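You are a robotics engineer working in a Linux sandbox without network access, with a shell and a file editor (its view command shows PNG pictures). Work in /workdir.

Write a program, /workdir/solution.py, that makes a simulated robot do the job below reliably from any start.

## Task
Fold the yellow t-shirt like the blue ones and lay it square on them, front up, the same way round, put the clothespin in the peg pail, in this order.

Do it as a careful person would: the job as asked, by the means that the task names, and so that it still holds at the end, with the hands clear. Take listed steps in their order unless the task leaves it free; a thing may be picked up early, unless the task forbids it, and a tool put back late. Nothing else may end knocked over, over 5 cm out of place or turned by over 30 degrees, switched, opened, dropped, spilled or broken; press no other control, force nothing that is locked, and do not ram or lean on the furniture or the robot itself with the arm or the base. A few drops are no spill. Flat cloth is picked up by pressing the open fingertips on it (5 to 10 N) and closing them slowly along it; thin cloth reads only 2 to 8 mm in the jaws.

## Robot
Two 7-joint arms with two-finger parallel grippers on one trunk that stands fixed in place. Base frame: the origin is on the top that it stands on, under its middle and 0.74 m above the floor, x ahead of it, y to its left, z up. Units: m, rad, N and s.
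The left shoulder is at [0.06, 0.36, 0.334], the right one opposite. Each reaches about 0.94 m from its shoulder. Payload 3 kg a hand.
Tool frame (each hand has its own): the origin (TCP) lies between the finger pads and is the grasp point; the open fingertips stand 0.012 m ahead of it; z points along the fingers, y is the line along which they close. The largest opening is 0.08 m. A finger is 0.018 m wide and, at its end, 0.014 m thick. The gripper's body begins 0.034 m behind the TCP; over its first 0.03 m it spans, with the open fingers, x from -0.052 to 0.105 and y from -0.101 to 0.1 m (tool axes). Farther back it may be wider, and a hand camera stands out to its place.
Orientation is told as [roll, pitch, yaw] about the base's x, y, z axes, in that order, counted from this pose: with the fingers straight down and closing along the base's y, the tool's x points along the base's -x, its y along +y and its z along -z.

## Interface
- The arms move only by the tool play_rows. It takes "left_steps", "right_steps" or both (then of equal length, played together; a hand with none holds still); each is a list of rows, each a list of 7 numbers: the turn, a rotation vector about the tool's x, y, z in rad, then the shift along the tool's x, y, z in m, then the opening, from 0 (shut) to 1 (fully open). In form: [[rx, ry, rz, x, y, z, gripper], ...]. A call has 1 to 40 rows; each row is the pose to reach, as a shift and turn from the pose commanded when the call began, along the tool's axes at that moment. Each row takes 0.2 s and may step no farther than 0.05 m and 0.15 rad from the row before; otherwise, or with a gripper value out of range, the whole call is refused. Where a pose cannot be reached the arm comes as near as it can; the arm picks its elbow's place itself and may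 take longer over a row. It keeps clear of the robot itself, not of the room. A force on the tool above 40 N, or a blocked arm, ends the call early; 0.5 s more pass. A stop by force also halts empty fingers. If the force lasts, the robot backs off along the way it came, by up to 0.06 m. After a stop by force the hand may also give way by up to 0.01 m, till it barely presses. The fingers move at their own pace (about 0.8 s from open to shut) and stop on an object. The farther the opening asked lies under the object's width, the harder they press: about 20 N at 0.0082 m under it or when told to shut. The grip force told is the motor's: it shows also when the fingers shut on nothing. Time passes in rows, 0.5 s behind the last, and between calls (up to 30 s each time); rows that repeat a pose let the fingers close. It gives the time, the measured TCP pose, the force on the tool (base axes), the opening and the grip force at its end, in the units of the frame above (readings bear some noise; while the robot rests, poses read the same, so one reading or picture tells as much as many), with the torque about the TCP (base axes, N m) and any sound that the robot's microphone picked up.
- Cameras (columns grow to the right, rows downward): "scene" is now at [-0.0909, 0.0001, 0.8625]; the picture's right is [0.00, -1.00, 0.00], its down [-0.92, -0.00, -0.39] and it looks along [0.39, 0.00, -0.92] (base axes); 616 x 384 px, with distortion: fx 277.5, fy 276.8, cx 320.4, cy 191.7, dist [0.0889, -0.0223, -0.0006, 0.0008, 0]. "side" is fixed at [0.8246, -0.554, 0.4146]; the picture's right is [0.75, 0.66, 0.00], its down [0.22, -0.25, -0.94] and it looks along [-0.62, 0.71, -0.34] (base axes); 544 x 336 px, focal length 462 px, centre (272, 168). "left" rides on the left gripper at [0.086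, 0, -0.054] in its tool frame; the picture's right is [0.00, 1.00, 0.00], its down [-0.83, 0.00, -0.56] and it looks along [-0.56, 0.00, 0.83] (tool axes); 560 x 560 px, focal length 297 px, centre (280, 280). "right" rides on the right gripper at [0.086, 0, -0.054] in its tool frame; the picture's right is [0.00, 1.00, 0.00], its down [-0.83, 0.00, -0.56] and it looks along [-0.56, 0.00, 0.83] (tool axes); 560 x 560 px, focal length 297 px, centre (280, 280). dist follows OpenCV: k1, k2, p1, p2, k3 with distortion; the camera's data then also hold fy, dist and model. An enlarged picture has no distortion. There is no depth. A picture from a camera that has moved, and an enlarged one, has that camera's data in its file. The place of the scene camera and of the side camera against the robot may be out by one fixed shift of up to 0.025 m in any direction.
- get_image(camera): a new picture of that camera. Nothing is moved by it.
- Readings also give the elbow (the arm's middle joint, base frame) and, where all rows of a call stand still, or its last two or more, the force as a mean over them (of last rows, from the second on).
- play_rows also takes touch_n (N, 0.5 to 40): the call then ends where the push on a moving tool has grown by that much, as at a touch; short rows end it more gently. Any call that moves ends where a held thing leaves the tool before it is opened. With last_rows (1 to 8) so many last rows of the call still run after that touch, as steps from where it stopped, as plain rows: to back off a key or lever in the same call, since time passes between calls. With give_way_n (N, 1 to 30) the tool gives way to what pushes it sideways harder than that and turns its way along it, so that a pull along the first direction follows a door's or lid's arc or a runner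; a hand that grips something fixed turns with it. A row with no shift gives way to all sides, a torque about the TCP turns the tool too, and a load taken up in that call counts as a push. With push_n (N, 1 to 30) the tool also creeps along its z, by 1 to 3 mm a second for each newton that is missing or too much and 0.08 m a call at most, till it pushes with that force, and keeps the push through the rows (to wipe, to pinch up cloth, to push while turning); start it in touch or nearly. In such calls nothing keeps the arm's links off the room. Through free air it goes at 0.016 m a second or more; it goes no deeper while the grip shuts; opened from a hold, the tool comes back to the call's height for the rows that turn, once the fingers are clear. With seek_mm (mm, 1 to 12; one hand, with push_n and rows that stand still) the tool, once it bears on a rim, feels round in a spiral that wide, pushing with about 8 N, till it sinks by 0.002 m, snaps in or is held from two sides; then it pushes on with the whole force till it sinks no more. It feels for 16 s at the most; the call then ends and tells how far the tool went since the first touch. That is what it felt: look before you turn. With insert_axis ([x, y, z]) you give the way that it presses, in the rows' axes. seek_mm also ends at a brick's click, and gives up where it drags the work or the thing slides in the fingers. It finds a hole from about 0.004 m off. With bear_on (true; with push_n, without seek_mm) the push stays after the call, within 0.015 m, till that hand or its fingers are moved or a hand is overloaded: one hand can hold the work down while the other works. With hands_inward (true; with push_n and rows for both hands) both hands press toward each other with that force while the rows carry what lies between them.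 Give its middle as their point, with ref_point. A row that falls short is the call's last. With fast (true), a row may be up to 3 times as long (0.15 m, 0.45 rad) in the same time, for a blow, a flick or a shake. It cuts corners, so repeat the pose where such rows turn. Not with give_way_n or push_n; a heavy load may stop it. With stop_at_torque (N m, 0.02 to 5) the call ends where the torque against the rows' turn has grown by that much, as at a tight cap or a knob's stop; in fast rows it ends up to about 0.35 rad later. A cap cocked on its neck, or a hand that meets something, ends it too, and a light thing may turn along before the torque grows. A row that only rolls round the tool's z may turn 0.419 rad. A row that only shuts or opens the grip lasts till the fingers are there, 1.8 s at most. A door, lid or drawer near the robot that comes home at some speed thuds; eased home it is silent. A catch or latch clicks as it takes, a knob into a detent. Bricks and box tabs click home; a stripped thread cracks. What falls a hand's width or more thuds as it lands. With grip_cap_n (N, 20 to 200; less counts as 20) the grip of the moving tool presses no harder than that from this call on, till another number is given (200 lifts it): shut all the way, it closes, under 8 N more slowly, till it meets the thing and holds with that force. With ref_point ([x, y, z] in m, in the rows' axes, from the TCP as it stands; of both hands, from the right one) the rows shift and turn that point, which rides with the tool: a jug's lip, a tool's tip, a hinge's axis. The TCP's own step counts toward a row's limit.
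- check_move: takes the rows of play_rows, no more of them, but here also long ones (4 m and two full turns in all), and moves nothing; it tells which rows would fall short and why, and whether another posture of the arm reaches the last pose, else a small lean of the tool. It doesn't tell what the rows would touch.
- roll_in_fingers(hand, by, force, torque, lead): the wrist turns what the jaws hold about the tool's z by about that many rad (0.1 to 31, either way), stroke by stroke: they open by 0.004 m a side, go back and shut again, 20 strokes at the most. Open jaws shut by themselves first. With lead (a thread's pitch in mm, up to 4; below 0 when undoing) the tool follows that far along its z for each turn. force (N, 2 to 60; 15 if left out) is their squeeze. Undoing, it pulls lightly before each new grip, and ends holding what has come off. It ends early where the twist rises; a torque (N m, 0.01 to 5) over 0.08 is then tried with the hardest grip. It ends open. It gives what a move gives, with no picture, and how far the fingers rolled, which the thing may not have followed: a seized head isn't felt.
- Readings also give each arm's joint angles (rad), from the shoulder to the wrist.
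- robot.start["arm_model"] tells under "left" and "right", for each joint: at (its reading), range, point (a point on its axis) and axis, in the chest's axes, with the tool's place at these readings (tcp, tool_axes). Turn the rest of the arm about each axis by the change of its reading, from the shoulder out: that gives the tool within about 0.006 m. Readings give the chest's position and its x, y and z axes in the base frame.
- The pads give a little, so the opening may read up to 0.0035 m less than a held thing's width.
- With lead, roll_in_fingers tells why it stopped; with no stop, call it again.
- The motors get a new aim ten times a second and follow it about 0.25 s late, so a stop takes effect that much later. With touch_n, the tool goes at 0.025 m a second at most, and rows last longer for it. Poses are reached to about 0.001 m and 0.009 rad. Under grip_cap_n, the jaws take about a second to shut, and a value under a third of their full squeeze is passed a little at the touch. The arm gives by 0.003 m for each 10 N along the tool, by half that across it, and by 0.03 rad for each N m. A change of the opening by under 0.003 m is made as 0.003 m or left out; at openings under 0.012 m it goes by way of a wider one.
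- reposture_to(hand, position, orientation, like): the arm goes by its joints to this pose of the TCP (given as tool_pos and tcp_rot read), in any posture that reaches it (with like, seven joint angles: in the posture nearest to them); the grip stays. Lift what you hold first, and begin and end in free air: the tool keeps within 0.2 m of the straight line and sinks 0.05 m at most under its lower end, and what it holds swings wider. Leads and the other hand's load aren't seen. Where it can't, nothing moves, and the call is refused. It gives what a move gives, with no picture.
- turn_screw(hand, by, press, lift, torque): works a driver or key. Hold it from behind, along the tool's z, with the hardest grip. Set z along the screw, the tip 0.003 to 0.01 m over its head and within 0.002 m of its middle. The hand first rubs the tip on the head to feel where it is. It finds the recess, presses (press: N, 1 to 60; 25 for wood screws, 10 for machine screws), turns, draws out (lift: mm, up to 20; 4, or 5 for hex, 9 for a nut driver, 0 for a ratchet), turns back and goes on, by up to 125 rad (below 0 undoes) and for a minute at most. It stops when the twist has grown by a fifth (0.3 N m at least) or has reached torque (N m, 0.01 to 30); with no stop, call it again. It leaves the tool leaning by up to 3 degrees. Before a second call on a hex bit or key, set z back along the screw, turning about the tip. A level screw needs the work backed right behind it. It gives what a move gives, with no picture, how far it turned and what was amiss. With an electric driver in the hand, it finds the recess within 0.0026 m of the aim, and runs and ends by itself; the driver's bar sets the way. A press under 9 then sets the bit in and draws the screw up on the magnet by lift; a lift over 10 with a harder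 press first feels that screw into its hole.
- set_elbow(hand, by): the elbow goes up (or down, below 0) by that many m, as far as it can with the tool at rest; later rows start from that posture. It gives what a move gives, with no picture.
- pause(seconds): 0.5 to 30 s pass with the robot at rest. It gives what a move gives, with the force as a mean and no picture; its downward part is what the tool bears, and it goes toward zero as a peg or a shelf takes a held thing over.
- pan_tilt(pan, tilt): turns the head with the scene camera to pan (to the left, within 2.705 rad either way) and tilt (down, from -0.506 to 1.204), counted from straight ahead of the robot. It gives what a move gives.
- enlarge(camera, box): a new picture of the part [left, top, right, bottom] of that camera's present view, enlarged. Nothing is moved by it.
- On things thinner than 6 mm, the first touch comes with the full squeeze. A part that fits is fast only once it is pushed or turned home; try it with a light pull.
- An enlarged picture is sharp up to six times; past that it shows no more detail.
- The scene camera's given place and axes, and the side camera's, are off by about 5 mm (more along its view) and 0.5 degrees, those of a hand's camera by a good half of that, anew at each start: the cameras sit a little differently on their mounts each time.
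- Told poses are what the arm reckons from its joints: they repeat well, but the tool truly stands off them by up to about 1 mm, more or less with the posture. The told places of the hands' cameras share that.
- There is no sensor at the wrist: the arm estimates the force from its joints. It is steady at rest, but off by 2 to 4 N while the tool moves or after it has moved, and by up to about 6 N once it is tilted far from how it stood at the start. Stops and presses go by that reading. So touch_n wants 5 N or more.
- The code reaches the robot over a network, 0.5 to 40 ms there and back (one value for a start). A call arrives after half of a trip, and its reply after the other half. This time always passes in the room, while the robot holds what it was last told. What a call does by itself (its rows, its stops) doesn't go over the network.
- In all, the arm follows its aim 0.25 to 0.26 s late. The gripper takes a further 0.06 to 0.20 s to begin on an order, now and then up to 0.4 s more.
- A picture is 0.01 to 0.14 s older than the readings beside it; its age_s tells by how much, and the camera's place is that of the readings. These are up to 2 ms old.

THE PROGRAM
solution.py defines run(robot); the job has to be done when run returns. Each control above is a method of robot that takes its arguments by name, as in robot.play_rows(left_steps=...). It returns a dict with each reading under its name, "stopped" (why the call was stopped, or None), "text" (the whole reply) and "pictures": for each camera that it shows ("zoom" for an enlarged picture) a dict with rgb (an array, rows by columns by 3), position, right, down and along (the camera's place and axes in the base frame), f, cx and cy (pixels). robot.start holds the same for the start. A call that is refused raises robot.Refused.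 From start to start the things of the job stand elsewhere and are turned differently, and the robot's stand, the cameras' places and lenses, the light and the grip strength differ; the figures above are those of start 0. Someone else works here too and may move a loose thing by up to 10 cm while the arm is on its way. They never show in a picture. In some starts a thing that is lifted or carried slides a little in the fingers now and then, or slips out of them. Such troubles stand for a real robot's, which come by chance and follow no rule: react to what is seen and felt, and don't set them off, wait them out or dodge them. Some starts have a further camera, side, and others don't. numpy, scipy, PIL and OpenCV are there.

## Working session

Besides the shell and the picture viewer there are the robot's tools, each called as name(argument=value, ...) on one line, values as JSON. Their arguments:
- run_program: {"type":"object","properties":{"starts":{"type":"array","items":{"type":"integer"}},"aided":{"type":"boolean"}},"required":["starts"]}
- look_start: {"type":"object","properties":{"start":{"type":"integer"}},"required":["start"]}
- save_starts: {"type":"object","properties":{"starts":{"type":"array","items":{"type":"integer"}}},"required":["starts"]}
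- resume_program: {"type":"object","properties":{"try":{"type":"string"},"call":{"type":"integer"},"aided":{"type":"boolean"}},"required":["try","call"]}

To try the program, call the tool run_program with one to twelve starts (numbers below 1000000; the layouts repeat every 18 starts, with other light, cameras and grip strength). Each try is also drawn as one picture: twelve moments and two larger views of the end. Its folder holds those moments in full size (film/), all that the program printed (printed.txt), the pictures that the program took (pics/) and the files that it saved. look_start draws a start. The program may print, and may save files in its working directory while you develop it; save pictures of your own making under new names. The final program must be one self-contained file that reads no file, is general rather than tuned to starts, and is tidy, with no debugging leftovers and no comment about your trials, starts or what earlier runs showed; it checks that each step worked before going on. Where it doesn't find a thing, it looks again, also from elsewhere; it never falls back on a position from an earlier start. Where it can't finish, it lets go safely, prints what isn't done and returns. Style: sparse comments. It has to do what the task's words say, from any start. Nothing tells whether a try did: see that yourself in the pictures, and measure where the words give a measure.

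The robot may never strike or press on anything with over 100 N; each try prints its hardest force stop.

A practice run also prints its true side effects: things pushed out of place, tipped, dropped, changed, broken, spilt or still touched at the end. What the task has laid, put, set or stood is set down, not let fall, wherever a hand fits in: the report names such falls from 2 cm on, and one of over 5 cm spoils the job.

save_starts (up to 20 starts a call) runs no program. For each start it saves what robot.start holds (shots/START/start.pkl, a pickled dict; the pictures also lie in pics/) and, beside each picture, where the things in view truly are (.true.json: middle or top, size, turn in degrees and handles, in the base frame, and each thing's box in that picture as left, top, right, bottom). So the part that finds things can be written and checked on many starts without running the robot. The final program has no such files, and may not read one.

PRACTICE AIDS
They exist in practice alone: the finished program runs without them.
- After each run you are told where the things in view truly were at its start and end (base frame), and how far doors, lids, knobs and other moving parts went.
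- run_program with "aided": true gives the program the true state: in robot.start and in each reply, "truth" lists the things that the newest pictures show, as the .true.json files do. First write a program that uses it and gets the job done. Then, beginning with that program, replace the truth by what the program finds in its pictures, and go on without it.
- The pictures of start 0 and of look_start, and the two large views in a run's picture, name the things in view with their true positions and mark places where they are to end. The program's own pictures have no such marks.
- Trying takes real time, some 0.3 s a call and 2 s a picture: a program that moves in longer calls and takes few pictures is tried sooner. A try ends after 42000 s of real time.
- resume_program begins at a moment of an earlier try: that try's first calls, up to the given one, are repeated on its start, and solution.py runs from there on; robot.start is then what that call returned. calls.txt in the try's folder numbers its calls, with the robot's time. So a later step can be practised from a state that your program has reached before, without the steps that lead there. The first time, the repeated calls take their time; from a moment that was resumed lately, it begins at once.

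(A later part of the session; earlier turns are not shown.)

```bash
cd /workdir/dev; cat src/c_plan.py src/d_arms.py src/d_room.py
```

```text
# Choosing where to fold

def arm_gap(hand, own, other):
    """How far, seen from above, the other hand stays from this arm."""
    foot = SHOULDER[hand][:2]
    along = own - foot
    share = np.clip(np.sum((other - foot) * along, -1) / np.sum(along * along, -1), 0, 1)
    return np.linalg.norm(foot + share[..., None] * along - other, axis=-1)


def pair_margins(left, right, tall=None, nearest=0.28, farthest=0.8):
    """The room left, in metres, with the hands at these places; tall is given where they are down at the table."""
    apart = np.linalg.norm(left - right, axis=-1, keepdims=True)
    axis = (left - right) / apart
    across = axis[..., ::-1] * [-1, 1]
    lean = 0.055 * (apart < 0.2) * axis
    margins = []
    for hand, own, other, out in (("left", left, right, 1), ("right", right, left, -1)):
        radius = np.linalg.norm(own + out * lean - SHOULDER[hand][:2], axis=-1)
        margins += [radius - nearest, farthest - radius, arm_gap(hand, own + out * lean, other - out * lean) - 0.19]
        if tall is not None:
            margins += [lookup(tall, own + part) - 0.03 for part in (0.075 * across, -0.075 * across, 0.08 * out * axis)]
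    return margins


def choose_place(shirt, free, tall, low):
    """Where the turned-over shirt is to lie so that both hands can make every fold.

    Gives its frame, the side that is lifted, and the order in which shoulder and hem go to the left and right hand.
    """
    room, spots = clearance(~free), GRID[::5, ::5][free[::5, ::5]]
    end, best = shirt.length, (np.inf,)
    outline = [(u, w) for u in np.linspace(0, end, 5) for w in (-HALF, shirt.half)]
    outline += [(0, 0), (end / 2, 0), (end, 0), (0.09, shirt.span), (0.18, shirt.span - 0.05), (0.04, shirt.span - 0.06)]
    for order in (1, -1):
        for side in (1, -1):
            first = [shirt.frame.at(u, side * HALF)[:2] for u in (0.025, end - 0.02)][::order]
            opening = min(pair_margins(*first, tall, nearest=0.2))
            for angle in -order * np.radians(np.arange(60, 171, 5)):
                axes = Frame((0, 0), angle).axes * [[1], [side]]

                def at(u, w):
                    return spots + np.array([u, w]) @ axes

                def ends(near, far):
                    return [at(*near), at(*far)][::order]

                margins = [np.full(len(spots), opening)] + [lookup(room, at(u, w)) for u, w in outline]
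                margins += pair_margins(*ends((0.025, shirt.span + 0.01), (end - 0.02, shirt.half + 0.035)), nearest=0.25)
                margins += pair_margins(*ends((0.025, -HALF - 0.01), (end - 0.02, -HALF - 0.01)), tall)
                margins += pair_margins(*ends((0.1, shirt.span - 0.03), (end - 0.02, shirt.half - 0.02)), tall)
                margins += pair_margins(at(0.85 * end, -side * (HALF - 0.02)), at(0.85 * end, side * (HALF - 0.02)), nearest=0.3)
                for u in (0.02, end):
                    margins += pair_margins(at(u, -side * (HALF - 0.02)), at(u, side * (HALF - 0.02)), tall, farthest=0.765)
                    margins += [lookup(low, at(u, w * (HALF + 0.065))) - 0.02 for w in (1, -1)]
                risk = np.exp(-np.clip(margins, -0.2, 0.2) / 0.012).sum(0)
                index = np.argmin(risk)
                if risk[index] < best[0]:
                    best = (risk[index], Frame(spots[index], angle), side, order, np.array(margins)[:, index])
    note("plan", risk=best[0], at=best[1].origin, angle=np.degrees(best[1].angle), side=best[2], order=best[3], least=best[4].min(), which=np.argsort(best[4])[:4])
    return best[1:4]



# Moving. A pose is [x, y, z, roll, pitch, yaw, opening]; a pitch above 0 leans the wrist away from the hand's camera.

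def axes_of(pose):
    return Rotation.from_euler("xyz", pose[..., 3:6]).as_matrix() * [-1.0, 1.0, -1.0]


def from_foot(hand, point):
    return point[:2] - SHOULDER[hand][:2]


def pose_at(hand, point, yaw, pitch=0.0, opening=0.0, roll=0.0):
    """The yaw is counted so that the way to it stays within the last joint's range."""
    middle = heading(from_foot(hand, point)) + (-0.8 if hand == "left" else 0.8)
    return np.array([*point, roll, pitch, wrap(yaw, middle), opening])


def overreach(hand, pose, least=0.236):
    """How far the wrist joint lies beyond the arm's reach, or (below 0) too close to the shoulder."""
    along = axes_of(pose)[..., 2]
    offset = pose[..., :3] - 0.207 * along - SHOULDER[hand]
    length = np.hypot(np.sum(offset * along, -1), np.linalg.norm(np.cross(offset, along), axis=-1) - 0.088)
    return length - np.clip(length, least, 0.705)


def leaned(hand, pose, pitches=(-0.3, 0.6), rolls=(0.0, 0.0)):
    """The pose, leaned as little as the arm's reach demands."""
    tries = np.tile(pose, (1 + 11 * 31, 1))
    tries[1:, 3:5] = list(itertools.product(np.linspace(*rolls, 11), np.linspace(*pitches, 31)))
    return tries[np.argmin(50 * np.abs(overreach(hand, tries)) + np.sum((tries - pose) ** 2, 1))]


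def pair(left, right, axis=None, pitch=(0.0, 0.0), opening=0.0):
    """Poses for both hands that close across the axis from the right to the left one, cameras outward."""
    axis = heading(left - right) if axis is None else axis
    return np.array([pose_at("left", left, axis + np.pi, pitch[0], opening),
                     pose_at("right", right, axis, pitch[1], opening)])


def shifted(poses, by, opening=None):
    poses = np.array(poses)
    poses[..., :3] += by
    if opening is not None:
        poses[..., 6] = opening
    return poses


def within_reach(poses, near=0.31, hands=HANDS, least=0.236):
    """The poses shifted alike until none is close to its arm's foot, folded up or at full stretch."""
    for _ in range(8):
        for index, hand in enumerate(hands):
            offset, beyond = from_foot(hand, poses[index]), overreach(hand, poses[index], least)
            push = -beyond if beyond > 0 else max(near - np.linalg.norm(offset), -beyond)
            poses = shifted(poses, np.append(push * unit(heading(offset)), 0))
    return poses


def swing(start, goal):
    """The way between two pairs of poses on which the hands circle each other and keep off the arms' feet."""
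    lines = [poses[0, :2] - poses[1, :2] for poses in (start, goal)]
    angles, lengths = [wrap(heading(line), np.pi / 2) for line in lines], np.linalg.norm(lines, axis=1)
    radii = [[np.linalg.norm(from_foot(hand, pose)) for hand, pose in zip(HANDS, poses)] for poses in (start, goal)]
    count, way = 2 + int(max(abs(angles[1] - angles[0]) / 0.25, np.abs(goal - start)[:, :2].max() / 0.08)), []
    for share in np.linspace(0, 1, count + 1)[1:-1]:
        poses = start + share * (goal - start)
        arm = np.interp(share, (0, 1), lengths) / 2 * unit(np.interp(share, (0, 1), angles))
        poses[:, :2] = poses[:, :2].mean(0) + [arm, -arm]
        near = np.interp(share, (0, 0.3, 0.7, 1), (min(*radii[0], 0.33), 0.33, 0.33, min(*radii[1], 0.33)))
        way.append(within_reach(poses, near))
    return way + [goal]


class Arms:
    """A way is a list of points to go through, each of them a pose for every hand named."""

    def __init__(self, robot):
        self.robot, self.state, self.errors = robot, robot.start, (Failed, robot.Refused)
        self.opening = {hand: min(JAWS, self.state[hand + "_opening"]) for hand in HANDS}

    def pose(self, hand):
        roll, pitch, yaw = self.state[hand + "_tcp_rot"]
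        return pose_at(hand, np.array(self.state[hand + "_tool_pos"]), yaw, pitch, self.opening[hand], roll)

    def poses(self, hands=HANDS):
        return np.array([self.pose(hand) for hand in hands])

    def holds(self, hand, thickness):
        return self.opening[hand] == 0 and self.state[hand + "_opening"] > thickness

    def holds_cloth(self):
        return all(self.holds(hand, ONE_LAYER) and np.linalg.norm(self.state[hand + "_contact_force"]) < 15 for hand in HANDS)

    def picture(self, camera):
        return self.robot.get_image(camera=camera)["pictures"][camera]

    def views(self, z):
        return [View(self.picture(hand), z) for hand in HANDS]

    def filled(self, way, hands, step=0.045, turn=0.12):
        dense = [self.poses(hands)]
        for goal in np.reshape(way, (len(way), len(hands), 7)):
            start = dense[-1]
            change = goal - start
            count = max(np.linalg.norm(change[:, :3], axis=1).max() / step, np.abs(change[:, 3:6]).sum(1).max() / turn)
            for share in np.linspace(0, 1, int(np.ceil(max(count - 0.05, 1))) + 1)[1:]:
                dense.append(np.column_stack([(start + share * change)[:, :6], goal[:, 6]]))
        return np.array(dense[1:])

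    def rows(self, dense, hands):
        steps = {}
        for hand, poses in zip(hands, dense.swapaxes(0, 1)):
            start = self.pose(hand)
            axes = axes_of(start)
            turns = Rotation.from_matrix(axes.T @ axes_of(poses)).as_rotvec()
            grips = np.clip(poses[:, 6] / JAWS, 0, 1)
            steps[hand + "_steps"] = np.column_stack([turns, (poses[:, :3] - start[:3]) @ axes, grips]).tolist()
        return steps

    def reaches(self, way, hands=HANDS):
        dense = self.filled(way, hands)
        dense = dense[np.linspace(0, len(dense) - 1, min(len(dense), 40)).round().astype(int)]
        try:
            text = self.robot.check_move(**self.rows(dense, hands))["text"]
        except self.robot.Refused as refusal:
            note("check refused", text=refusal)
            return False
        note("check", text=text[:170])
        self.text = text
        return "fall short" not in text

    def go(self, way, hands=HANDS, step=0.045, slack=0.05, **options):
        dense, snags = self.filled(way, hands, step), 0
        while len(dense):
            self.state = self.robot.play_rows(**self.rows(dense[:40], hands), **options)
            self.opening.update(zip(hands, dense[:40][-1, :, 6]))
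            trace(self, hands, dense[:40])
            gaps = np.linalg.norm(dense[:40, :, :3] - self.poses(hands)[:, :3], axis=-1).max(1)
            if self.state["stopped"]:
                # Cloth under the fingertips can snag for an instant.
                snags += 1
                if snags > 2 or not self.holds_cloth():
                    raise Failed(f"a move was stopped: {self.state['stopped']}")
                dense = dense[np.argmin(gaps):]
            elif gaps[-1] > slack:
                raise Failed("a hand didn't get where it should")
            else:
                dense = dense[40:]
            if len(dense):
                dense = self.filled(dense, hands, step)

    def home(self):
        """Raises the hands and takes the arms by their joints to a plain posture ahead."""
        for hand in HANDS:
            pose = self.pose(hand)
            with suppress(*self.errors):
                self.go([within_reach([shifted(pose, max(0.2 - pose[2], 0) * UP)], 0, [hand])], [hand])
        away = {"left": 0.0, "right": 0.3}
        for hand in HANDS * 2:
            if hand in away:
                bearing = away[hand]
                with suppress(self.robot.Refused):
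                    self.state = self.robot.reposture_to(hand=hand, position=[*(SHOULDER[hand][:2] + 0.5 * unit(bearing)), 0.33],
                                                         orientation=[0, 0, bearing], like=[bearing, -0.2, 0, 2.3, 0, 1.05, 0])
                    del away[hand]
                    trace(self, HANDS, None)

    def wound_up(self):
        return np.abs([self.state[hand + "_joint angles"] for hand in HANDS])[:, [0, 2, 4]].max() > 1.5

    def visit(self, goal):
        """Takes the empty hands to the poses, by way of home if an arm is wound up or wouldn't get there."""
        if self.wound_up() or not self.reaches(swing(self.poses(), goal)):
            note("home")
            self.home()
        self.go(swing(self.poses(), goal), slack=0.1)

    def sweep(self, bearings, turn=0.0, hands=HANDS):
        """Raises the open hands and brings them round their arms' feet; with a turn of pi their cameras look back."""
        start = shifted(self.poses(hands), 0, 0.036)
        start[:, 2] = np.maximum(start[:, 2], 0.38)
        way = [within_reach(start, 0, hands)]
        for share in np.linspace(0.2, 1, 5):
            way.append([])
            for hand, pose, bearing in zip(hands, way[0], bearings):
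                goal = pose_at(hand, np.append(SHOULDER[hand][:2] + 0.48 * unit(bearing), 0.38), bearing + turn, opening=0.036)
                offset, between = from_foot(hand, pose), pose + share * (goal - pose)
                radius, angle = (now + share * (then - now) for now, then in ((np.linalg.norm(offset), 0.48), (heading(offset), bearing)))
                between[:2] = SHOULDER[hand][:2] + radius * unit(angle)
                way[-1].append(between)
        self.go(way, hands, slack=0.1)

    def look(self, place, axis, z):
        """Both hands' views of a place, from either side of it."""
        frame = Frame(place, wrap(axis, np.pi / 2))
        self.visit(within_reach(pair(frame.at(0.16, 0, 0.35), frame.at(-0.16, 0, 0.35), opening=0.036)))
        return self.views(z)

    def pinch(self, force, drift):
        """Presses the open fingertips on the cloth and closes them, going on after a snag.

        A tilted hand sinks to keep its lower finger down. With a unit drift, the finger on that side stands still.
        """
        for options in ({"push_n": force}, {"push_n": force}, {}):
            steps = {}
            for hand, pose in zip(HANDS, self.poses()):
                shift = pose[6] * (drift @ axes_of(pose) / 2 + abs(pose[3]) / 4 * UP)
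                steps[hand + "_steps"] = [np.r_[0, 0, 0, shift * (1 - share), pose[6] / JAWS * share].tolist()
                                          for share in (1, 1, 1, 1, 0.7, 0.4, 0.1, 0)]
            self.state = self.robot.play_rows(**steps, **options)
            trace(self, HANDS, None)
            if not self.state["stopped"]:
                break
            self.opening = {hand: self.state[hand + "_opening"] * (self.state[hand + "_opening"] > 0.012) for hand in HANDS}
        self.opening = dict.fromkeys(HANDS, 0.0)

    def let_go(self, outward, stages, base=None, apart=0):
        """Opens while drawing the fingers off over the cloth's edge, which smooths it; a stage is (outward, up, opening)."""
        poses = self.poses() if base is None else base
        mid = poses[:, :2].mean(0)
        way = [[leaned(hand, shifted(pose, np.append(ahead * outward + apart * (np.clip((ahead + 0.03) / 0.035, 0, 1) - 0.6) * unit(heading(pose[:2] - mid)), up), opening), pose[4] + [-0.1, 0.1], pose[3] + [-0.3, 0.3])
                for hand, pose in zip(HANDS, poses)] for ahead, up, opening in stages]
        self.go(way + [within_reach(shifted(way[-1], up * UP), 0, least=least) for up, least in ((0.02, 0.25), (0.07, 0.29))], step=0.03)


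# What stands where

# Points on the fingertips, and on the gripper's body, its camera and the wrist, in tool axes.
TIPS = np.array([(x, y, 0.012) for x in (-0.009, 0.009) for y in (-0.04, 0, 0.04)])
BODY = np.array([(x, y, z) for x in (-0.032, 0.032) for y in np.linspace(-0.1, 0.1, 11) for z in (-0.034, -0.1)]
                + [(x, y, -0.034) for x in (-0.052, 0.05, 0.07, 0.09, 0.105) for y in (-0.03, 0, 0.03)]
                + [(*0.06 * unit(angle), z) for angle in np.arange(8) * np.pi / 4 for z in (-0.15, -0.25)])
HAND = np.vstack([TIPS, BODY])


def lowest(pose, heights, shape):
    """The least height of the TCP at which the shape clears the map of heights."""
    offsets = shape @ axes_of(pose).T
    return np.max(lookup(heights, pose[:3] + offsets) - offsets[:, 2])


class Room:
    def __init__(self, arms):
        self.arms, self.scene_error = arms, np.zeros(3)
        self.table = self.pile = self.pail = self.open_spot = None

    def scene(self):
        camera = dict(self.arms.picture("scene"))
        camera["position"] = camera["position"] - self.scene_error
        return camera

    def stations(self):
        """Moves the hands from one place to look from to the next."""
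        for turn in (np.pi, 0):
            for bearings in ((0.0, 0.3), (0.7, 0.7), (-0.5, -0.4)):
                self.arms.sweep(bearings, turn)
                yield [self.scene()] + [self.arms.picture(hand) for hand in HANDS]

    def survey(self):
        """Gives the flat shirt, its mask and the free part of the table."""
        arms = self.arms
        arms.sweep((0.0, 0.3) if self.table is None else (0.4, 0.0))
        scene = self.scene()
        rough = Shirt(cloth_in([View(scene, 0.003)]))
        views = arms.look(rough.frame.at(0.2, 0), np.pi / 2, 0.003)
        mask = cloth_in(views)
        shirt = Shirt(mask)
        show("shirt", self, mask, views, shirt.frame)
        self.open_spot = shirt.frame.at(shirt.length / 2, 0)
        error = rough.frame.at(rough.length / 2, 0) - self.open_spot
        if np.linalg.norm(error) < 0.04:
            self.scene_error, scene["position"] = self.scene_error + error, scene["position"] - error
        plain = View(scene, 0)
        self.table = find_table(blob(ndimage.binary_closing(plain.table | mask, iterations=4), mask), shirt.frame.angle)
        self.pile = find_pile([View(scene, PILE_TOP - 0.006)])
        self.pail = find_pail([scene] + [view.camera for view in views], self.on_table(0))
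        note("room", table=self.table.origin, angle=np.degrees(self.table.angle), pail=self.pail, error=error)
        free = ndimage.binary_closing(np.any([view.table for view in views + [plain]], 0) | mask, iterations=2)
        return shirt, mask, free & blob(free, mask) & self.on_table(0) & (self.obstacles() > 0)

    def on_table(self, margin):
        ahead = self.table.local(GRID)[..., 0]
        return (ahead < margin) & (ahead > -TABLE_DEPTH - margin)

    def obstacles(self):
        """Each cell's distance from the robot's feet and the pail."""
        return FROM_ROBOT if self.pail is None else np.minimum(FROM_ROBOT, distance_from(self.pail) - PAIL_RADIUS - 0.01)

    def heights(self):
        """What a hand has to stay above: the wall behind the table, the pile with the shirt on it, and the pail."""
        heights = np.zeros(GRID.shape[:2])
        if self.table is not None:
            heights[self.table.local(GRID)[..., 0] < -TABLE_DEPTH - 0.025] = 0.3
        if self.pile is not None:
            heights[clearance(self.pile.mask) < 0.025] = PILE_TOP + 0.03
        if self.pail is not None:
            heights[distance_from(self.pail) < PAIL_RADIUS + 0.012] = PAIL_TOP + 0.004
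        return heights

    def withdraw(self):
        """Sets down whatever the hands hold, opens them and takes them back to where they began."""
        arms = self.arms
        poses, holding = arms.poses(), [arms.holds(hand, ONE_LAYER) for hand in HANDS]
        low = [lowest(pose, self.heights(), HAND) + 0.006 for pose in poses]
        poses[holding, 2] = np.minimum(poses[:, 2], low)[holding]
        if any(holding):
            with suppress(*arms.errors):
                arms.go([poses], touch_n=10)
        with suppress(*arms.errors):
            arms.go([shifted(arms.poses(), 0, 0.034)] * 2)
        arms.home()
```

```bash
cd /workdir/dev; cat src/e_fold.py
```

```text
# The shirt

STANCES = (0.07, 0.28), (0.074, 0.31), (0.078, 0.34), (0.082, 0.37)  # half the hands' distance, and their lean apart
LIFT_TILTS = -0.4, -0.3, -0.55, 0.0
COLLAR_LANDS = 0.06  # this far inside the hem; the opening fingers draw it out flush
PLEAT = 0.05  # of the folded shirt's end, gathered between the fingers
LAY_AHEAD = 0.005, 0.001, 0.045  # along, across and turn: what the shirt gives back as it settles
OPEN_SINGLE = (0, 0, 0.016), (0.012, 0.003, 0.032), (0.027, 0.02, 0.032)
OPEN_COLLAR = (0, 0, 0.02), (0.012, 0.003, 0.02), (0.035, 0.008, 0.02), (0.04, 0.03, 0.02)
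SMOOTH = (0.03, 0.05, 0.02), (-0.02, 0.05, 0.012), (-0.02, 0.002, 0.012), (-0.008, 0.002, 0.04), (0.008, 0.002, 0.078), (0.012, 0.03, 0.078)
OPEN_BUNDLE = (0, 0, 0.022), (0.016, 0.003, 0.045), (0.038, 0.02, 0.045)


def corner(points, direction):
    """Where the points reach farthest in the direction."""
    if not len(points):
        raise Failed("the cloth's corner is not where it should be")
    reach = points @ direction
    return points[reach > reach.max() - 0.003 * np.linalg.norm(direction)].mean(0)


def side_by_side(frame, u, w, z, lean, tilt=0.0, opening=0.0):
    """Both hands closing along u and leaning apart; a tilt above 0 lowers the finger that is ahead."""
    u, z = np.broadcast_to(u, 2), np.broadcast_to(z, 2)
    poses = pair(frame.at(u[0], w[0], z[0]), frame.at(u[1], w[1], z[1]), frame.angle + np.pi / 2, (-lean, -lean), opening)
    poses[:, 3] = np.multiply(tilt, (-1, 1))
    return poses


class Folding:
    def __init__(self, arms, room):
        self.arms, self.room, self.misses, self.square = arms, room, 0, False
        self.doubted = np.zeros(GRID.shape[:2], bool)

    def first_reached(self, plans):
        """The first plan whose way, its first item, both arms can follow; failing that, one that they can begin."""
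        tried = []
        for plan in plans:
            if self.arms.reaches(plan[0]):
                return plan
            tried.append(plan)
        return next((plan for plan in tried if self.arms.reaches(plan[0][:1])), tried[0])

    def approach(self, poses):
        self.arms.visit(within_reach(shifted(poses, 0.16 * UP), 0.3, least=0.29))

    def take(self, poses, mask, z, thickness=(ONE_LAYER, ONE_LAYER), drift=(0, 0)):
        """Comes down on the cloth, if it still lies as the mask has it, and pinches it with both hands."""
        arms = self.arms
        arms.go([within_reach(shifted(poses, height * UP), 0, least=least) for height, least in ((0.09, 0.28), (0.05, 0.26))])
        # Thick cloth strays more when seen at a slant; a second look that finds the same outline settles it.
        if area(mask ^ self.doubted) > 0.1 * area(mask) and stray_area(mask, arms.views(z), "yellow") > 0.0002 + 0.06 * z:
            self.doubted = mask
            raise Failed("the shirt seems to have been moved")
        arms.go([shifted(poses, height * UP) for height in (0.025, 0.008, 0)], slack=0.01)
        arms.pinch(9 if self.misses else 7, np.append(drift, 0))
        snap(self, "pinched")
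        if not all(arms.holds(hand, least) for hand, least in zip(HANDS, thickness)):
            self.misses += 1
            raise Failed("a hand didn't get hold of the shirt")

    def ends(self, shoulder, hem, axis=None, pitch=(0.0, 0.0), opening=0.0):
        """Poses for the hand at the shoulder and the hand at the hem."""
        axis = None if axis is None else axis + (np.pi if self.order == 1 else 0)
        poses = pair(*[shoulder, hem][::self.order], axis, pitch[::self.order], opening)
        return np.array([leaned(hand, pose) for hand, pose in zip(HANDS, poses)])

    def look_along(self, w, z):
        return self.arms.look(self.strip.at(self.length / 2, w), self.strip.angle + (np.pi if self.order == 1 else 0), z)

    def turn_over(self):
        """Lifts the shirt by one fold line, so that this side falls to its back, and lays it front down."""
        arms, room = self.arms, self.room
        shirt, mask, free = room.survey()
        strip, side, self.order = choose_place(shirt, free, room.obstacles(), clearance(room.pile.mask))
        self.strip, self.side, self.length = strip, side, shirt.length
        top = edge(shirt.points, 0, -1, side * HALF - 0.006, side * HALF + 0.006) + 0.02
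        bottom = shirt.length - 0.02
        grasp = self.ends(shirt.frame.at(top, side * HALF, 0.019), shirt.frame.at(bottom, side * HALF, 0.019),
                          pitch=(0.15, 0.0), opening=0.036)
        grasp[:, 2] += 0.004 * np.abs(grasp[:, 4])
        self.approach(grasp)
        # Front and back aren't joined at the hem, so both have to be in the pinch.
        self.take(grasp, mask, 0.003, (ONE_LAYER, TWO_LAYERS if self.misses < 2 else ONE_LAYER)[::self.order])

        def over(near, far, z):
            slack = bottom - top - np.sqrt((bottom - top) ** 2 - (near - far) ** 2)
            return self.ends(strip.at(top, side * near, z), strip.at(bottom - slack, side * far, z), pitch=grasp[::self.order, 4])

        held, inward = arms.poses(), np.append(-side * 0.02 * shirt.frame.axes[1], 0)
        lifted = [within_reach(shifted(held, inward + up * UP), near) for up, near in ((0.08, 0.25), (0.22, 0.3), (0.365, 0.31))]
        arms.go(lifted, step=0.04)
        arms.go(swing(arms.poses(), over(shirt.span + 0.015, shirt.half + 0.04, 0.375)), step=0.04)
        arms.go([over(shirt.span - 0.03, shirt.half + 0.04, 0.325), over(shirt.half + 0.025, shirt.half + 0.025, 0.28),
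                 over(shirt.half - 0.025, shirt.half - 0.025, 0.24)], step=0.025)
        arms.go([over(0.02 - HALF, 0.02 - HALF, 0.045), over(-HALF - 0.005, -HALF - 0.005, 0.023)], step=0.03)
        arms.let_go(-side * strip.axes[1], OPEN_SINGLE)

    def fold_side(self):
        """Folds the other side and its sleeve over onto the back."""
        arms, side, length = self.arms, self.side, self.length
        views = self.look_along(side * 0.04, 0.003)
        mask, strip = cloth_in(views), self.strip
        show("turned", self, mask, views, strip)
        if not 0.095 < area(mask) < 0.14 or min(area(view.red & mask) for view in views) > 0.001:
            raise Failed("the shirt doesn't lie front down with one side folded in")
        for _ in range(2):
            line = border(strip.local(GRID[mask]), 1, -side, 0.05, length - 0.03)
            strip = strip.moved(length / 2, np.median(line[:, 1]) + side * HALF, slope(line, 1)).moved(-length / 2, 0)
        self.strip = strip
        inner = strip.local(GRID[inset(mask, 0.02)])
        sleeve = corner(inner[inner[:, 0] < 0.35 * length], np.array([0.15, side]))
        hem = corner(inner[inner[:, 0] > 0.85 * length], np.array([1, side]))
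        note("side", sleeve=sleeve, hem=hem, area=area(mask))
        grasp = self.ends(strip.at(*sleeve, 0.019), strip.at(*hem, 0.019), strip.angle, opening=0.034)
        self.approach(grasp)
        self.take(grasp, mask, 0.003)

        def at(point, turn):
            radius = side * point[1] - HALF
            reach = radius * np.cos(turn) + 0.012 * turn / np.pi
            return strip.at(point[0], side * (HALF + reach), 0.017 + 0.7 * radius * np.sin(turn) + 0.008 * turn / np.pi)

        turns = np.linspace(0, np.pi, 9)[1:]
        arms.go([self.ends(at(sleeve, turn), at(hem, turn), strip.angle, grasp[::self.order, 4]) for turn in turns], step=0.03)
        arms.let_go(-side * strip.axes[1], OPEN_SINGLE)

    def fold_half(self):
        """Folds the collar's half onto the hem's."""
        arms = self.arms
        views = self.look_along(0, 0.005)
        mask, frame = cloth_in(views), self.strip.moved(self.length / 2, 0, np.pi)
        for _ in range(2):
            sides = [border(frame.local(GRID[mask]), 1, sign, -0.18, 0.18) for sign in (1, -1)]
            frame = frame.moved(0, np.mean([np.median(side[:, 1]) for side in sides]), np.mean([slope(side, 1) for side in sides]))
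        show("strip", self, mask, views, frame)
        points = frame.local(GRID[mask])
        if not 0.75 < area(mask) / (2 * HALF * self.length) < 1.2:
            raise Failed("the shirt's sides aren't folded in")
        ends = points[:, 0].max(), points[:, 0].min()
        upper, lower = (np.mean([edge(points, 1, sign, low, low + 0.04) for sign in (1, -1)]) for low in (ends[0] - 0.07, ends[1] + 0.02))

        def plan(spread, lean):
            w = np.array([spread, -spread])
            start = np.array([edge(points, 0, 1, one - 0.01, one + 0.01) for one in upper + w]) - 0.024
            goal = np.array([edge(points, 0, -1, one - 0.01, one + 0.01) for one in lower + w]) + COLLAR_LANDS
            note("half", upper=upper, lower=lower, start=start, goal=goal, area=area(mask))
            way = [side_by_side(frame, start, upper + w, 0.022, lean, 0.1, 0.032)]
            for turn in np.linspace(0, np.pi, 11)[1:]:
                share = (1 - np.cos(turn)) / 2
                z = 0.018 + 0.3 * (start - goal).mean() * np.sin(turn) + 0.012 * share
                way.append(side_by_side(frame, start + share * (goal - start), upper + share * (lower - upper) + w, z, lean, 0.1 * (1 - share)))
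            return way[:4] + [within_reach(poses, 0) for poses in way[4:-1]] + way[-1:],

        self.approach(plan(*STANCES[1])[0][0])
        way, = self.first_reached(plan(*stance) for stance in STANCES)
        self.take(way[0], mask, 0.005)
        arms.go(way[1:], step=0.035)
        snap(self, "half over")
        arms.let_go(-frame.axes[0], OPEN_COLLAR + SMOOTH)
        self.bundle = frame.moved(ends[1] + self.length / 4, 0)

    def laying(self, bundle, hang, spread, lean, skew=0.0, nearer=0.0, short=0.0):
        """The way from above the pile's far end to its collar end; the last three spare the right arm some reach."""
        pile = self.room.pile.frame.moved(*LAY_AHEAD)
        pile = Frame(pile.origin - nearer * unit(heading(from_foot("right", pile.origin))), pile.angle)
        w = np.array([spread, -spread])
        drop = hang * np.cos(skew) + (bundle.width / 2 + w) * np.sin(skew)
        way = []
        for out, up in ((1, 1.25), (1, 1), (0.79, 0.87), (0.42, 0.55), (0.1, 0.22), (0, 0)):
            u = bundle.length / 2 - hang + short * (1 - out) + out * drop * np.cos(skew)
            poses = side_by_side(pile, u, w - out * drop * np.sin(skew), PILE_TOP + 0.014 + np.maximum(up * drop, 0.014), lean)
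            poses[:, 5] -= out * skew
            way.append([leaned(hand, pose, (-0.85, -lean), (-0.5, 0.5)) for hand, pose in zip(HANDS, poses)])
        return np.array(way)

    def find_bundle(self):
        views = self.arms.look(self.bundle.origin, self.bundle.angle + np.pi / 2, 0.01)
        bundle, pile = Box(cloth_in(views), self.bundle.angle), self.room.pile
        self.bundle = bundle.frame
        show("bundle", self, bundle.mask, views, bundle.frame)
        snap(self, "folded")
        note("bundle", length=bundle.length, width=bundle.width, red=max(area(view.red & bundle.mask) for view in views) * 1e4)
        if abs(bundle.length - pile.length) > 0.05 or abs(bundle.width - pile.width) > 0.04:
            raise Failed("the folded shirt isn't of the blue ones' size")
        return bundle

    def check_layers(self, frame, outer, spread, lean):
        """Looks under the peeled-up end, and puts it back if the lower layers still lie there."""
        arms, local, hems = self.arms, frame.local(GRID), []
        for view, sign in zip(arms.views(0.004), (1, -1)):
            zone = view.seen & (np.abs(local[..., 0] - outer - 0.025) < 0.045) & (np.abs(sign * local[..., 1] - 0.07) < 0.012)
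            note("peel", seen=area(zone) * 1e4, cloth=area(zone & view.yellow) * 1e4, table=area(zone & view.table) * 1e4)
            if area(zone & view.yellow) > 0.0005:
                hems.append(np.percentile(local[zone & view.yellow, 0], 3))
        snap(self, "peel")
        if hems:
            back = max(np.mean(hems), outer) + COLLAR_LANDS
            arms.go([side_by_side(frame, back + ahead, (spread, -spread), z, lean) for ahead, z in ((0.015, 0.065), (0, 0.03))], step=0.03)
            arms.let_go(-frame.axes[0], OPEN_COLLAR)
            raise Failed("the lower layers stayed behind")

    def lift_bundle(self, bundle):
        """Pinches all layers of the open end and carries the shirt over the pile; gives how it hangs and is held."""
        arms, frame = self.arms, bundle.frame
        outer = np.mean([edge(bundle.points, 0, -1, w - 0.008, w + 0.008) for w in (-0.07, 0.07)]) - 0.003
        hang = bundle.length / 2 - outer - PLEAT + 0.015
        stages = (0.055, 0.07, 0.7), (0.1, 0.11, 1), (PLEAT + 0.6 * hang, 0.015 + hang, 1), (PLEAT + 0.75 * hang, 0.29, 0.7)

        def plan(stance, tilt):
            spread, lean = stance
            way = [side_by_side(frame, outer + PLEAT / 2, (spread, -spread), 0.028, lean, -0.12, PLEAT)]
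            way += [within_reach(side_by_side(frame, outer + ahead, (spread, -spread), z, lean, share * tilt), 0) for ahead, z, share in stages]
            note("plan3", stance=stance, tilt=tilt)
            return way + swing(way[-1], within_reach(self.laying(bundle, hang, *stance)[0])), stance

        self.approach(plan(STANCES[0], 0)[0][0])
        way, stance = self.first_reached(plan(*one) for one in itertools.product(STANCES, LIFT_TILTS))
        self.take(way[0], bundle.mask, 0.01, drift=frame.axes[0])
        way, = self.first_reached([plan(stance, tilt)[0][1:]] for tilt in LIFT_TILTS)
        arms.go(way[:2], step=0.03)
        self.check_layers(frame, outer, *stance)
        arms.go(way[2:4], step=0.035)
        arms.go(way[4:], step=0.04)
        return hang, *stance

    def lay_on_pile(self):
        """Lays the folded shirt on the pile, the fold first."""
        arms, room = self.arms, self.room
        room.pile = find_pile(arms.look(room.pile.frame.origin, room.pile.frame.angle + np.pi / 2, PILE_TOP - 0.004))
        arms.home()
        bundle = self.find_bundle()
        held = self.lift_bundle(bundle)
        snap(self, "above pile")
        views = arms.views(PILE_TOP - 0.004)
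        if stray_area(room.pile.mask, views, "blue") > 0.00035:
            room.pile = find_pile(views)
        tries = sorted(itertools.product((0, 0.1, 0.2, 0.3), (0, 0.004, 0.008, 0.012), (0, 0.008, 0.016)), key=lambda one: one @ np.array([1, 22, 15]))
        ways = [self.laying(bundle, *held, *one) for one in tries]
        beyond = np.array([overreach("right", way[1:, 1]).max() for way in ways])
        note("lay", first=tries[np.flatnonzero(beyond < beyond.min() + 0.003)[0]], beyond=beyond.min())
        ways = [way for way, far in zip(ways, beyond) if far < beyond.min() + 0.003][:3]
        way, = self.first_reached([[within_reach(way[0], 0), *way[1:]]] for way in ways)
        arms.go(way, step=0.025)
        snap(self, "on pile")
        base = arms.poses()
        arms.let_go(-room.pile.frame.axes[0], OPEN_BUNDLE)
        snap(self, "before")
        truth(self, "before")
        arms.let_go(-room.pile.frame.axes[0], VAR["pile"], base, VAR["apart"])
        snap(self, "after")
        truth(self, "after")

    def check_pile(self):
        """Notes whether the shirt lies front up with its corners over the pile's."""
        pile = self.room.pile
        views = self.arms.look(pile.frame.origin, pile.frame.angle + np.pi / 2, PILE_TOP + 0.012)
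        laid = Box(cloth_in(views), pile.frame.angle)
        off = np.abs((laid.corners - pile.corners) @ pile.frame.axes.T).max()
        self.square = off < 0.025 and max(area(view.red & laid.mask) for view in views) > 0.001
        show("laid", self, laid.mask, views, pile.frame)
        snap(self, "done")
        note("laid", length=laid.length, width=laid.width, off=pile.frame.local(laid.frame.origin), turn=np.degrees(laid.frame.angle - pile.frame.angle), pile=np.array([pile.length, pile.width]), corner=off, square=self.square)
```

```bash
cd /workdir/dev; cat src/f_pin.py src/y_debug.py src/z_run.py variants.py probe_park.py
```

```text
# The clothespin

def comfort(hand, *points):
    """How well the worst of the points lies within this arm's range."""
    radii = np.array([np.linalg.norm(from_foot(hand, point)) for point in points])
    return np.minimum(radii - 0.2, 0.84 - radii).min()


def twist(hand, pose):
    """How far the hand is turned from having its camera toward its own foot."""
    return (pose[5] - heading(from_foot(hand, pose))) * (1 if hand == "left" else -1)


def likely(hand, pose):
    """Whether the pose is near enough to the arm's range to be worth asking about."""
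    return abs(overreach(hand, pose)) < 0.015 and twist(hand, pose) < 1.75


def from_robot(pose):
    """The distance of the gripper's body from the robot's feet."""
    return lookup(FROM_ROBOT, pose[:3] + BODY @ axes_of(pose).T).min()


def toward_open(point, distance):
    return np.append(distance * unit(heading(np.array([0.55, 0.0]) - point[:2])), 0)


def entry(hand, pose):
    """A pose high up on the open side of the given one."""
    return within_reach([shifted(pose, toward_open(pose, 0.18) + (0.22 - pose[2]) * UP)], 0.33, [hand])[0]


def grasp_pose(hand, pin, turn, pitch, along):
    """Jaws that stand askew open wider, and turn the pin in line as they close."""
    z = 0.0015 + 0.012 * np.cos(pitch) + 0.009 * abs(np.sin(pitch))
    return pose_at(hand, pin.at(along, 0, z), pin.angle + turn, pitch, 0.034 + 0.03 * abs(np.sin(turn)))


def grasp_way(hand, pin, *grip):
    """Entry, hover, near and grasp."""
    grasp = grasp_pose(hand, pin, *grip)
    back = -axes_of(grasp)[:, 2]
    hover = within_reach([shifted(grasp, 0.06 * back)], 0, [hand])[0]
    return np.array([entry(hand, grasp), hover, shifted(grasp, 0.016 * back), grasp])


class Tidying:
    def __init__(self, arms, room):
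        self.arms, self.room = arms, room
        self.barred, self.blocked = None, {hand: [] for hand in HANDS}

    def pin_places(self):
        room = self.room
        return room.on_table(0.01) & (distance_from(room.pail) > PAIL_RADIUS - 0.015) & ~room.pile.mask

    def search(self):
        room, seen = self.room, []
        for cameras in room.stations():
            seen += cameras
            pail = find_pail(seen, room.on_table(0))
            if pail is None:
                continue
            room.pail = pail
            for camera in sorted(seen, key=lambda one: one["position"][2]):
                pin = find_pin(camera, self.pin_places())
                if pin:
                    return pin
        if pail is None:
            raise Failed("the pail is nowhere to be seen")
        return None

    def make_room(self, hand, far):
        """Turns the other arm away, but not as far as the wall."""
        if hand == "left":
            return self.arms.sweep([0.0], np.pi, ["right"])
        ahead = [bearing for bearing in np.arange(0.3, far + 0.01, 0.1)
                 if self.room.table.local(SHOULDER["left"][:2] + 0.48 * unit(bearing))[0] > 0.15 - TABLE_DEPTH]
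        return self.arms.sweep([max(ahead, default=0.3)], np.pi, ["left"])

    def clear(self, hand, way, heights):
        dense = self.arms.filled(way, [hand], 0.02)[:, 0]
        return all(pose[2] >= lowest(pose, heights, HAND) for pose in dense) and self.arms.reaches(way, [hand])

    def choose_grasp(self, hand, pin):
        """The plainest turn, pitch and place along the pin that keeps the hand clear of everything."""
        heights, rated = self.room.heights(), []
        for turn, flip, pitch, along in itertools.product(np.linspace(-1, 1, 21), (0, np.pi), (-0.35, 0, 0.3, 0.6, 0.75), (-0.024, 0, 0.024)):
            grasp = grasp_pose(hand, pin, turn + flip, pitch, along)
            if likely(hand, grasp) and from_robot(grasp) > -0.02 and grasp[2] >= lowest(grasp, heights, HAND):
                cost = abs(turn) + 0.3 * abs(pitch) + 10 * abs(along) + 0.12 * abs(twist(hand, grasp))
                cost += 40 * abs(overreach(hand, grasp)) + 4 * abs(overreach(hand, grasp, 0.33)) - 8 * min(from_robot(grasp), 0.07)
                cost += 2 * sum(np.abs(grasp - other)[3:6].max() < 0.6 for other in self.blocked[hand])
                rated.append((cost, (turn + flip, pitch, along)))
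        for count, (_, grip) in enumerate(sorted(rated)[:120]):
            if self.clear(hand, grasp_way(hand, pin, *grip), heights):
                note("grasp", hand=hand, grip=np.array(grip), count=count, of=len(rated))
                return grip
        return None

    def pick(self, hand, pin, grip):
        """Takes the pin; gives its two ends in tool axes, and the pitch at which it lies level."""
        arms = self.arms
        for _ in range(4):
            way = grasp_way(hand, pin, *grip)
            try:
                arms.go(way[:2], [hand])
            except Failed:
                self.blocked[hand].append(way[-1])
                raise
            seen = find_pin(arms.picture(hand), self.pin_places())
            if seen is None:
                arms.go(way[:1], [hand])
                raise Failed("the clothespin is no longer where it was")
            shift = np.linalg.norm(seen.origin - pin.origin)
            pin = Frame(seen.origin, pin.angle + wrap(2 * (seen.angle - pin.angle)) / 2)
            note("pin", at=pin.origin, angle=np.degrees(pin.angle), shift=shift)
            if shift < 0.025 and self.clear(hand, grasp_way(hand, pin, *grip)[1:], self.room.heights()):
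                break
            arms.go(way[:1], [hand])
            grip = self.choose_grasp(hand, pin)
            if grip is None:
                raise Failed("the clothespin is out of this hand's reach")
        else:
            raise Failed("the clothespin doesn't stay put")
        way = grasp_way(hand, pin, *grip)
        grasp = way[-1]
        arms.go(way[1:3], [hand], step=0.03, slack=0.008)
        arms.go([grasp], [hand], step=0.005, slack=0.005, touch_n=15)
        arms.go([shifted(grasp, 0, opening) for opening in (0.02, 0)], [hand])
        snap(self, "pin grasped")
        arms.go(shifted(way[2::-1], 0, 0), [hand], step=0.03)
        if not arms.holds(hand, PIN_WIDTH):
            raise Failed("the fingers missed the clothespin")
        along = -grip[2] * np.sign(np.cos(grip[0])) + np.array([-0.5, 0.5]) * PIN_LENGTH
        return np.array([np.append(one * unit(grasp[5]), 0.005 - grasp[2]) for one in along]) @ axes_of(grasp), grip[1]

    def way_into_pail(self, hand, ends):
        """Entry, hover and the pose that brings the pin closest to the pail's bottom."""
        heights, rated = self.room.heights(), []
        for yaw, pitch, roll, aside in itertools.product(np.arange(12) * np.pi / 6, (-0.2, 0, 0.2, 0.4, 0.6), (-0.2, 0, 0.2), (0, 0.012)):
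            pose = pose_at(hand, np.append(self.room.pail, 0), yaw, pitch, 0, roll)
            pin = ends @ axes_of(pose).T
            pose[:2] += toward_open(pose, aside)[:2] - 0.7 * pin[:, :2].mean(0)
            pose[2] = max(lowest(pose, heights, BODY) + 0.001, 0.012 - pin[:, 2].min())
            hover = shifted(pose, (PAIL_TOP + 0.018 - pose[2] - min(pin[:, 2].min(), -0.012)) * UP)
            if likely(hand, pose) and likely(hand, hover):
                cost = pose[2] + pin[:, 2].mean() + 0.3 * aside + 0.002 * abs(twist(hand, pose)) - 0.1 * min(from_robot(pose), 0.12)
                rated.append((cost, np.array([entry(hand, pose), hover, pose])))
        for _, way in sorted(rated, key=lambda one: one[0])[:90]:
            if self.arms.reaches(way, [hand]):
                note("release", fall=way[-1, 2] + (ends @ axes_of(way[-1]).T)[:, 2].mean(), pose=way[-1])
                return way
        self.barred = hand
        raise Failed("this hand doesn't reach the pail")

    def over_pail(self, hand, ends):
        """Brings the hand over the pail, wherever that stands now, and gives the way into it."""
        arms, room = self.arms, self.room
        for _ in range(4):
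            way = self.way_into_pail(hand, ends)
            arms.go(way[:2], [hand], step=0.035)
            pail = find_pail([arms.picture(hand)], distance_from(room.pail) < 0.14)
            snap(self, "over pail")
            if pail is not None and np.linalg.norm(pail - room.pail) < 0.025:
                nearby = shifted(way, np.append(pail - room.pail, 0))
                if arms.reaches(nearby[1:], [hand]):
                    room.pail = pail
                    return nearby
            arms.go(way[:1], [hand])
            if pail is None:
                pail = find_pail([room.scene()] + [arms.picture(one) for one in HANDS], room.on_table(0))
                if pail is None:
                    raise Failed("the pail is no longer where it was")
                if np.linalg.norm(pail - room.pail) < 0.008:
                    return way
            room.pail = pail
        raise Failed("the pail doesn't stay put")

    def check_pail(self, hand, way):
        self.arms.go(shifted(way[1:2], 0, 0.028), [hand], step=0.025)
        inside = pin_in_pail(self.arms.picture(hand), self.room.pail)
        self.arms.go(shifted(way[:1], 0, 0.028), [hand])
        if not inside:
            raise Failed("the clothespin doesn't show in the pail")

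    def deliver(self, hand, ends):
        arms = self.arms
        way = self.over_pail(hand, ends)
        arms.go([way[1], shifted(way[2], 0.02 * UP)], [hand], step=0.02, slack=0.008)
        arms.go([way[2]], [hand], step=0.008, slack=0.008)
        arms.go([shifted(way[2], 0, 0.028)] * 2, [hand])
        self.check_pail(hand, way)

    def set_down(self, hand, pitch):
        """Lays the pin on the open table, for another try."""
        arms, spot = self.arms, self.room.open_spot
        way = shifted(grasp_way(hand, Frame(spot, heading(from_foot(hand, spot))), 0, pitch, 0), 0.002 * UP, 0)
        now = arms.pose(hand)
        arms.go([shifted(now, max(0.16 - now[2], 0) * UP), entry(hand, now), *way[:3]], [hand], slack=0.1)
        arms.go([way[3]], [hand], step=0.005, touch_n=10)
        arms.go(shifted(way[[3, 3, 2, 1]], 0, 0.03), [hand])

    def put_away(self):
        pin = self.search()
        if pin is None:
            hand = max(HANDS, key=lambda one: comfort(one, self.room.pail))
            self.make_room(hand, 0.5)
            return self.check_pail(hand, self.over_pail(hand, np.zeros((2, 3))))
        for hand in sorted(HANDS, key=lambda one: (one == self.barred, -comfort(one, pin.origin, self.room.pail))):
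            self.make_room(hand, 1.3)
            grip = self.choose_grasp(hand, pin)
            if grip is not None:
                break
            self.arms.sweep((0.0, 0.3), np.pi)
        else:
            raise Failed("neither hand reaches the clothespin")
        ends, pitch = self.pick(hand, pin, grip)
        try:
            if self.arms.wound_up():
                self.arms.home()
            self.make_room(hand, 0.5)
            return self.deliver(hand, ends)
        except Failed:
            if self.arms.holds(hand, PIN_WIDTH):
                self.arms.home()
                self.set_down(hand, pitch)
            raise

import time as _time, pickle as _pickle
_T0 = _time.time()
_N = [0]
def _fmt(v):
    if isinstance(v, (float, np.floating)): return "%.3f" % v
    if isinstance(v, np.ndarray) and v.dtype.kind == "f": return str(np.round(v, 3).tolist())
    return str(v)
def note(tag, **kw):
    print("##", tag, " ".join(f"{k}={_fmt(v)}" for k, v in kw.items()), flush=True)
def trace(arms, hands, part):
    L = arms.state
    print(f"t={L['time']} wall={_time.time()-_T0:.0f} rows={0 if part is None else len(part)} stop={L['stopped']}")
    for i, h in enumerate(hands):
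        err = "" if part is None else " err %.3f/%.2f" % (np.linalg.norm(arms.pose(h)[:3] - part[-1, i, :3]), np.abs(wrap(arms.pose(h)[3:6] - part[-1, i, 3:6])).max())
        print("   ", h[0], _fmt(arms.pose(h)[:6]), err, "F", np.round(L[h + "_contact_force"], 0).tolist(), "op", L[h + "_opening"], "q", np.round(L[h + "_joint angles"], 2).tolist(), "e", np.round(L[h + "_elbow"], 2).tolist())
    head = L["text"].split("\n")[0]
    if L["stopped"] or "short" in L["text"]: print("    TEXT", L["text"][:500].replace("\n", " | "))
def snap(job, tag):
    _N[0] += 1
    print("-- snap", _N[0], tag)
    tiles = []
    for cam in ("side", "left", "right"):
        try: im = job.arms.robot.get_image(camera=cam)["pictures"][cam]["rgb"]
        except Exception: continue
        tiles.append(cv2.resize(im, (im.shape[1] * 336 // im.shape[0], 336), interpolation=cv2.INTER_AREA))
    im = np.ascontiguousarray(np.hstack(tiles)[..., ::-1])
    cv2.putText(im, f"{_N[0]} {tag}", (5, 20), 0, 0.7, (255, 255, 255), 2)
    cv2.imwrite(f"snap_{_N[0]:02d}_{tag.replace(' ', '_')}.png", im)
def show(tag, job, mask, views, frame):
    _N[0] += 1
    print("-- show", _N[0], tag, "frame", _fmt(frame.origin), "%.1f" % np.degrees(frame.angle))
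    _pickle.dump([v.camera for v in views], open(f"cams_{_N[0]:02d}_{tag}.pkl", "wb"))
    c = GRID[mask].mean(0); f = Frame(c, frame.angle); R = 0.29 if area(mask) > 0.06 else 0.16
    s = np.linspace(-R, R, 560)
    P = f.origin + s[:, None, None] * f.axes[0] + s[None, :, None] * f.axes[1]
    z = {"pile": 0.04, "laid": 0.055, "bundle": 0.01}.get(tag, 0.004)
    tiles = []
    for v in views:
        im = cv2.remap(v.camera["rgb"], project(v.camera, np.dstack([P, np.full(P.shape[:2], z)])), None, cv2.INTER_LINEAR)[..., ::-1].copy()
        m = lookup(mask, P).astype(np.uint8)
        cv2.drawContours(im, cv2.findContours(m, cv2.RETR_EXTERNAL, cv2.CHAIN_APPROX_NONE)[0], -1, (255, 0, 255), 1)
        def px(p): return tuple(int(x) for x in ((f.local(p) + R) / (2 * R) * 559)[::-1])
        cv2.line(im, px(frame.at(-0.3, 0)), px(frame.at(0.5, 0)), (255, 255, 255), 1)
        if tag in ("laid", "pile", "bundle"):
            cv2.polylines(im, [np.array([px(frame.at(a * 0.1145, b * 0.0945)) for a, b in [(1, 1), (1, -1), (-1, -1), (-1, 1)]])], True, (0, 0, 255))
        tiles.append(im)
    im = np.hstack(tiles)
    cv2.putText(im, f"{_N[0]} {tag}", (5, 20), 0, 0.7, (255, 255, 255), 2)
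    cv2.imwrite(f"show_{_N[0]:02d}_{tag}.png", im)
def keep(tag, job, hand):
    _N[0] += 1
    _pickle.dump(dict(camera=job.arms.picture(hand), pail=job.room.pail), open(f"{tag}_{_N[0]:02d}.pkl", "wb"))
import sys
PIN_ONLY = False
def truth(job, tag):
    t = job.arms.robot.get_image(camera="scene").get("truth") or []
    for one in (t["things"] if isinstance(t, dict) else t):
        if "shirt" in one.get("name", ""): print("## truth", tag, {k: v for k, v in one.items() if k != "box"})
VAR = {}
def setup(robot):
    if type(robot).__name__ != "Mock": sys.stdout = open("log.txt", "w", 1)
    here = np.array(robot.start["pictures"]["scene"]["position"])
    VAR.update(VARIANTS[int(abs(here).sum() * 1e4 + 0.5) % len(VARIANTS)])
    note("variant", var=VAR)


def attempt(step, room, tries):
    """Makes the step, clearing the hands after each failure; tells whether it worked."""
    for _ in range(tries):
        try:
            step()
            return True
        except room.arms.errors as error:
            print(f"{step.__name__.replace('_', ' ')}: {error}")
            snap(room, "failed")
            room.withdraw()
    return False


def run(robot):
    setup(robot)
    arms = Arms(robot)
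    room = Room(arms)
    folding, tidying = Folding(arms, room), Tidying(arms, room)
    if not all(attempt(step, room, 4) for step in (folding.turn_over, folding.fold_side, folding.fold_half)):
        return print("not done: folding the shirt, laying it on the pile, putting the clothespin in the pail")
    if not all(attempt(step, room, 4) for step in (folding.lay_on_pile, folding.check_pile)):
        return print("not done: laying the shirt on the pile, putting the clothespin in the pail")
    if not folding.square:
        print("not done: the shirt is on the pile, but not square on it")
    if not attempt(tidying.put_away, room, 5):
        return print("not done: putting the clothespin in the pail")
    print("the shirt is on the pile and the clothespin is in the pail")
def _s(z, a=-0.03): return (0.02, 0.05, 0.02), (a, 0.05, 0.012), (a, z, 0.012), (a + 0.012, z, 0.04), (a + 0.032, z, 0.078), (a + 0.036, 0.03, 0.078)
VARIANTS = [dict(pile=_s(0.003), apart=0), dict(pile=_s(-0.003), apart=0), dict(pile=_s(0.0), apart=0.02)]

def run(robot):
    setup(robot)
    arms = Arms(robot); room = Room(arms); job = Tidying(arms, room)
    T = {t["name"]: t for t in (robot.start["truth"]["things"] if isinstance(robot.start["truth"], dict) else robot.start["truth"])}
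    pin = Frame(T["clothespin"]["centre"], np.radians(T["clothespin"]["yaw"]))
    room.pail = np.array(T["peg pail"]["centre"][:2]); room.table = Frame((0.675, 0), 0)
    hand = "right"; heights = room.heights(); rated = []
    for turn, flip, pitch, along in itertools.product(np.linspace(-1, 1, 21), (0, np.pi), (-0.35, 0, 0.3, 0.6, 0.75), (-0.024, 0, 0.024)):
        grasp = grasp_pose(hand, pin, turn + flip, pitch, along)
        if likely(hand, grasp) and from_robot(grasp) > -0.02 and grasp[2] >= lowest(grasp, heights, HAND):
            cost = abs(turn) + 0.3 * abs(pitch) + 10 * abs(along) + 0.12 * abs(twist(hand, grasp))
            cost += 40 * abs(overreach(hand, grasp)) + 4 * abs(overreach(hand, grasp, 0.33)) - 8 * min(from_robot(grasp), 0.07)
            rated.append((cost, (turn + flip, pitch, along)))
    rated = sorted(rated)[:36]
    print("RES", [tuple(np.round(g, 2).tolist()) for _, g in rated])
    global note
    note = lambda *a, **k: None
    def test(name):
        out = ""
        for _, grip in rated:
            ok = arms.reaches(grasp_way(hand, pin, *grip), [hand]); t = arms.text
            out += "+" if ok else "a" if "other arm" in t else "b" if "body" in t else "j"
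        print("RES", name, out, np.round(arms.state["left_joint angles"], 2).tolist())
    arms.sweep((0.0, 0.3), np.pi)
    job.make_room(hand, 1.3); test("now      ")
    for b, r in ((1.3, 0.5), (0.8, 0.55), (1.55, 0.55), (0.3, 0.5)):
        try:
            arms.state = robot.reposture_to(hand="left", position=[*(SHOULDER["left"][:2] + r * unit(b)), 0.42], orientation=[0, 0, b], like=[b, -0.1, 0, 2.1, 0, 1.05, 0])
        except robot.Refused as e:
            print("RES refused", e); continue
        test("b%.2f r%.2f" % (b, r))
    snap(job, "end")
```

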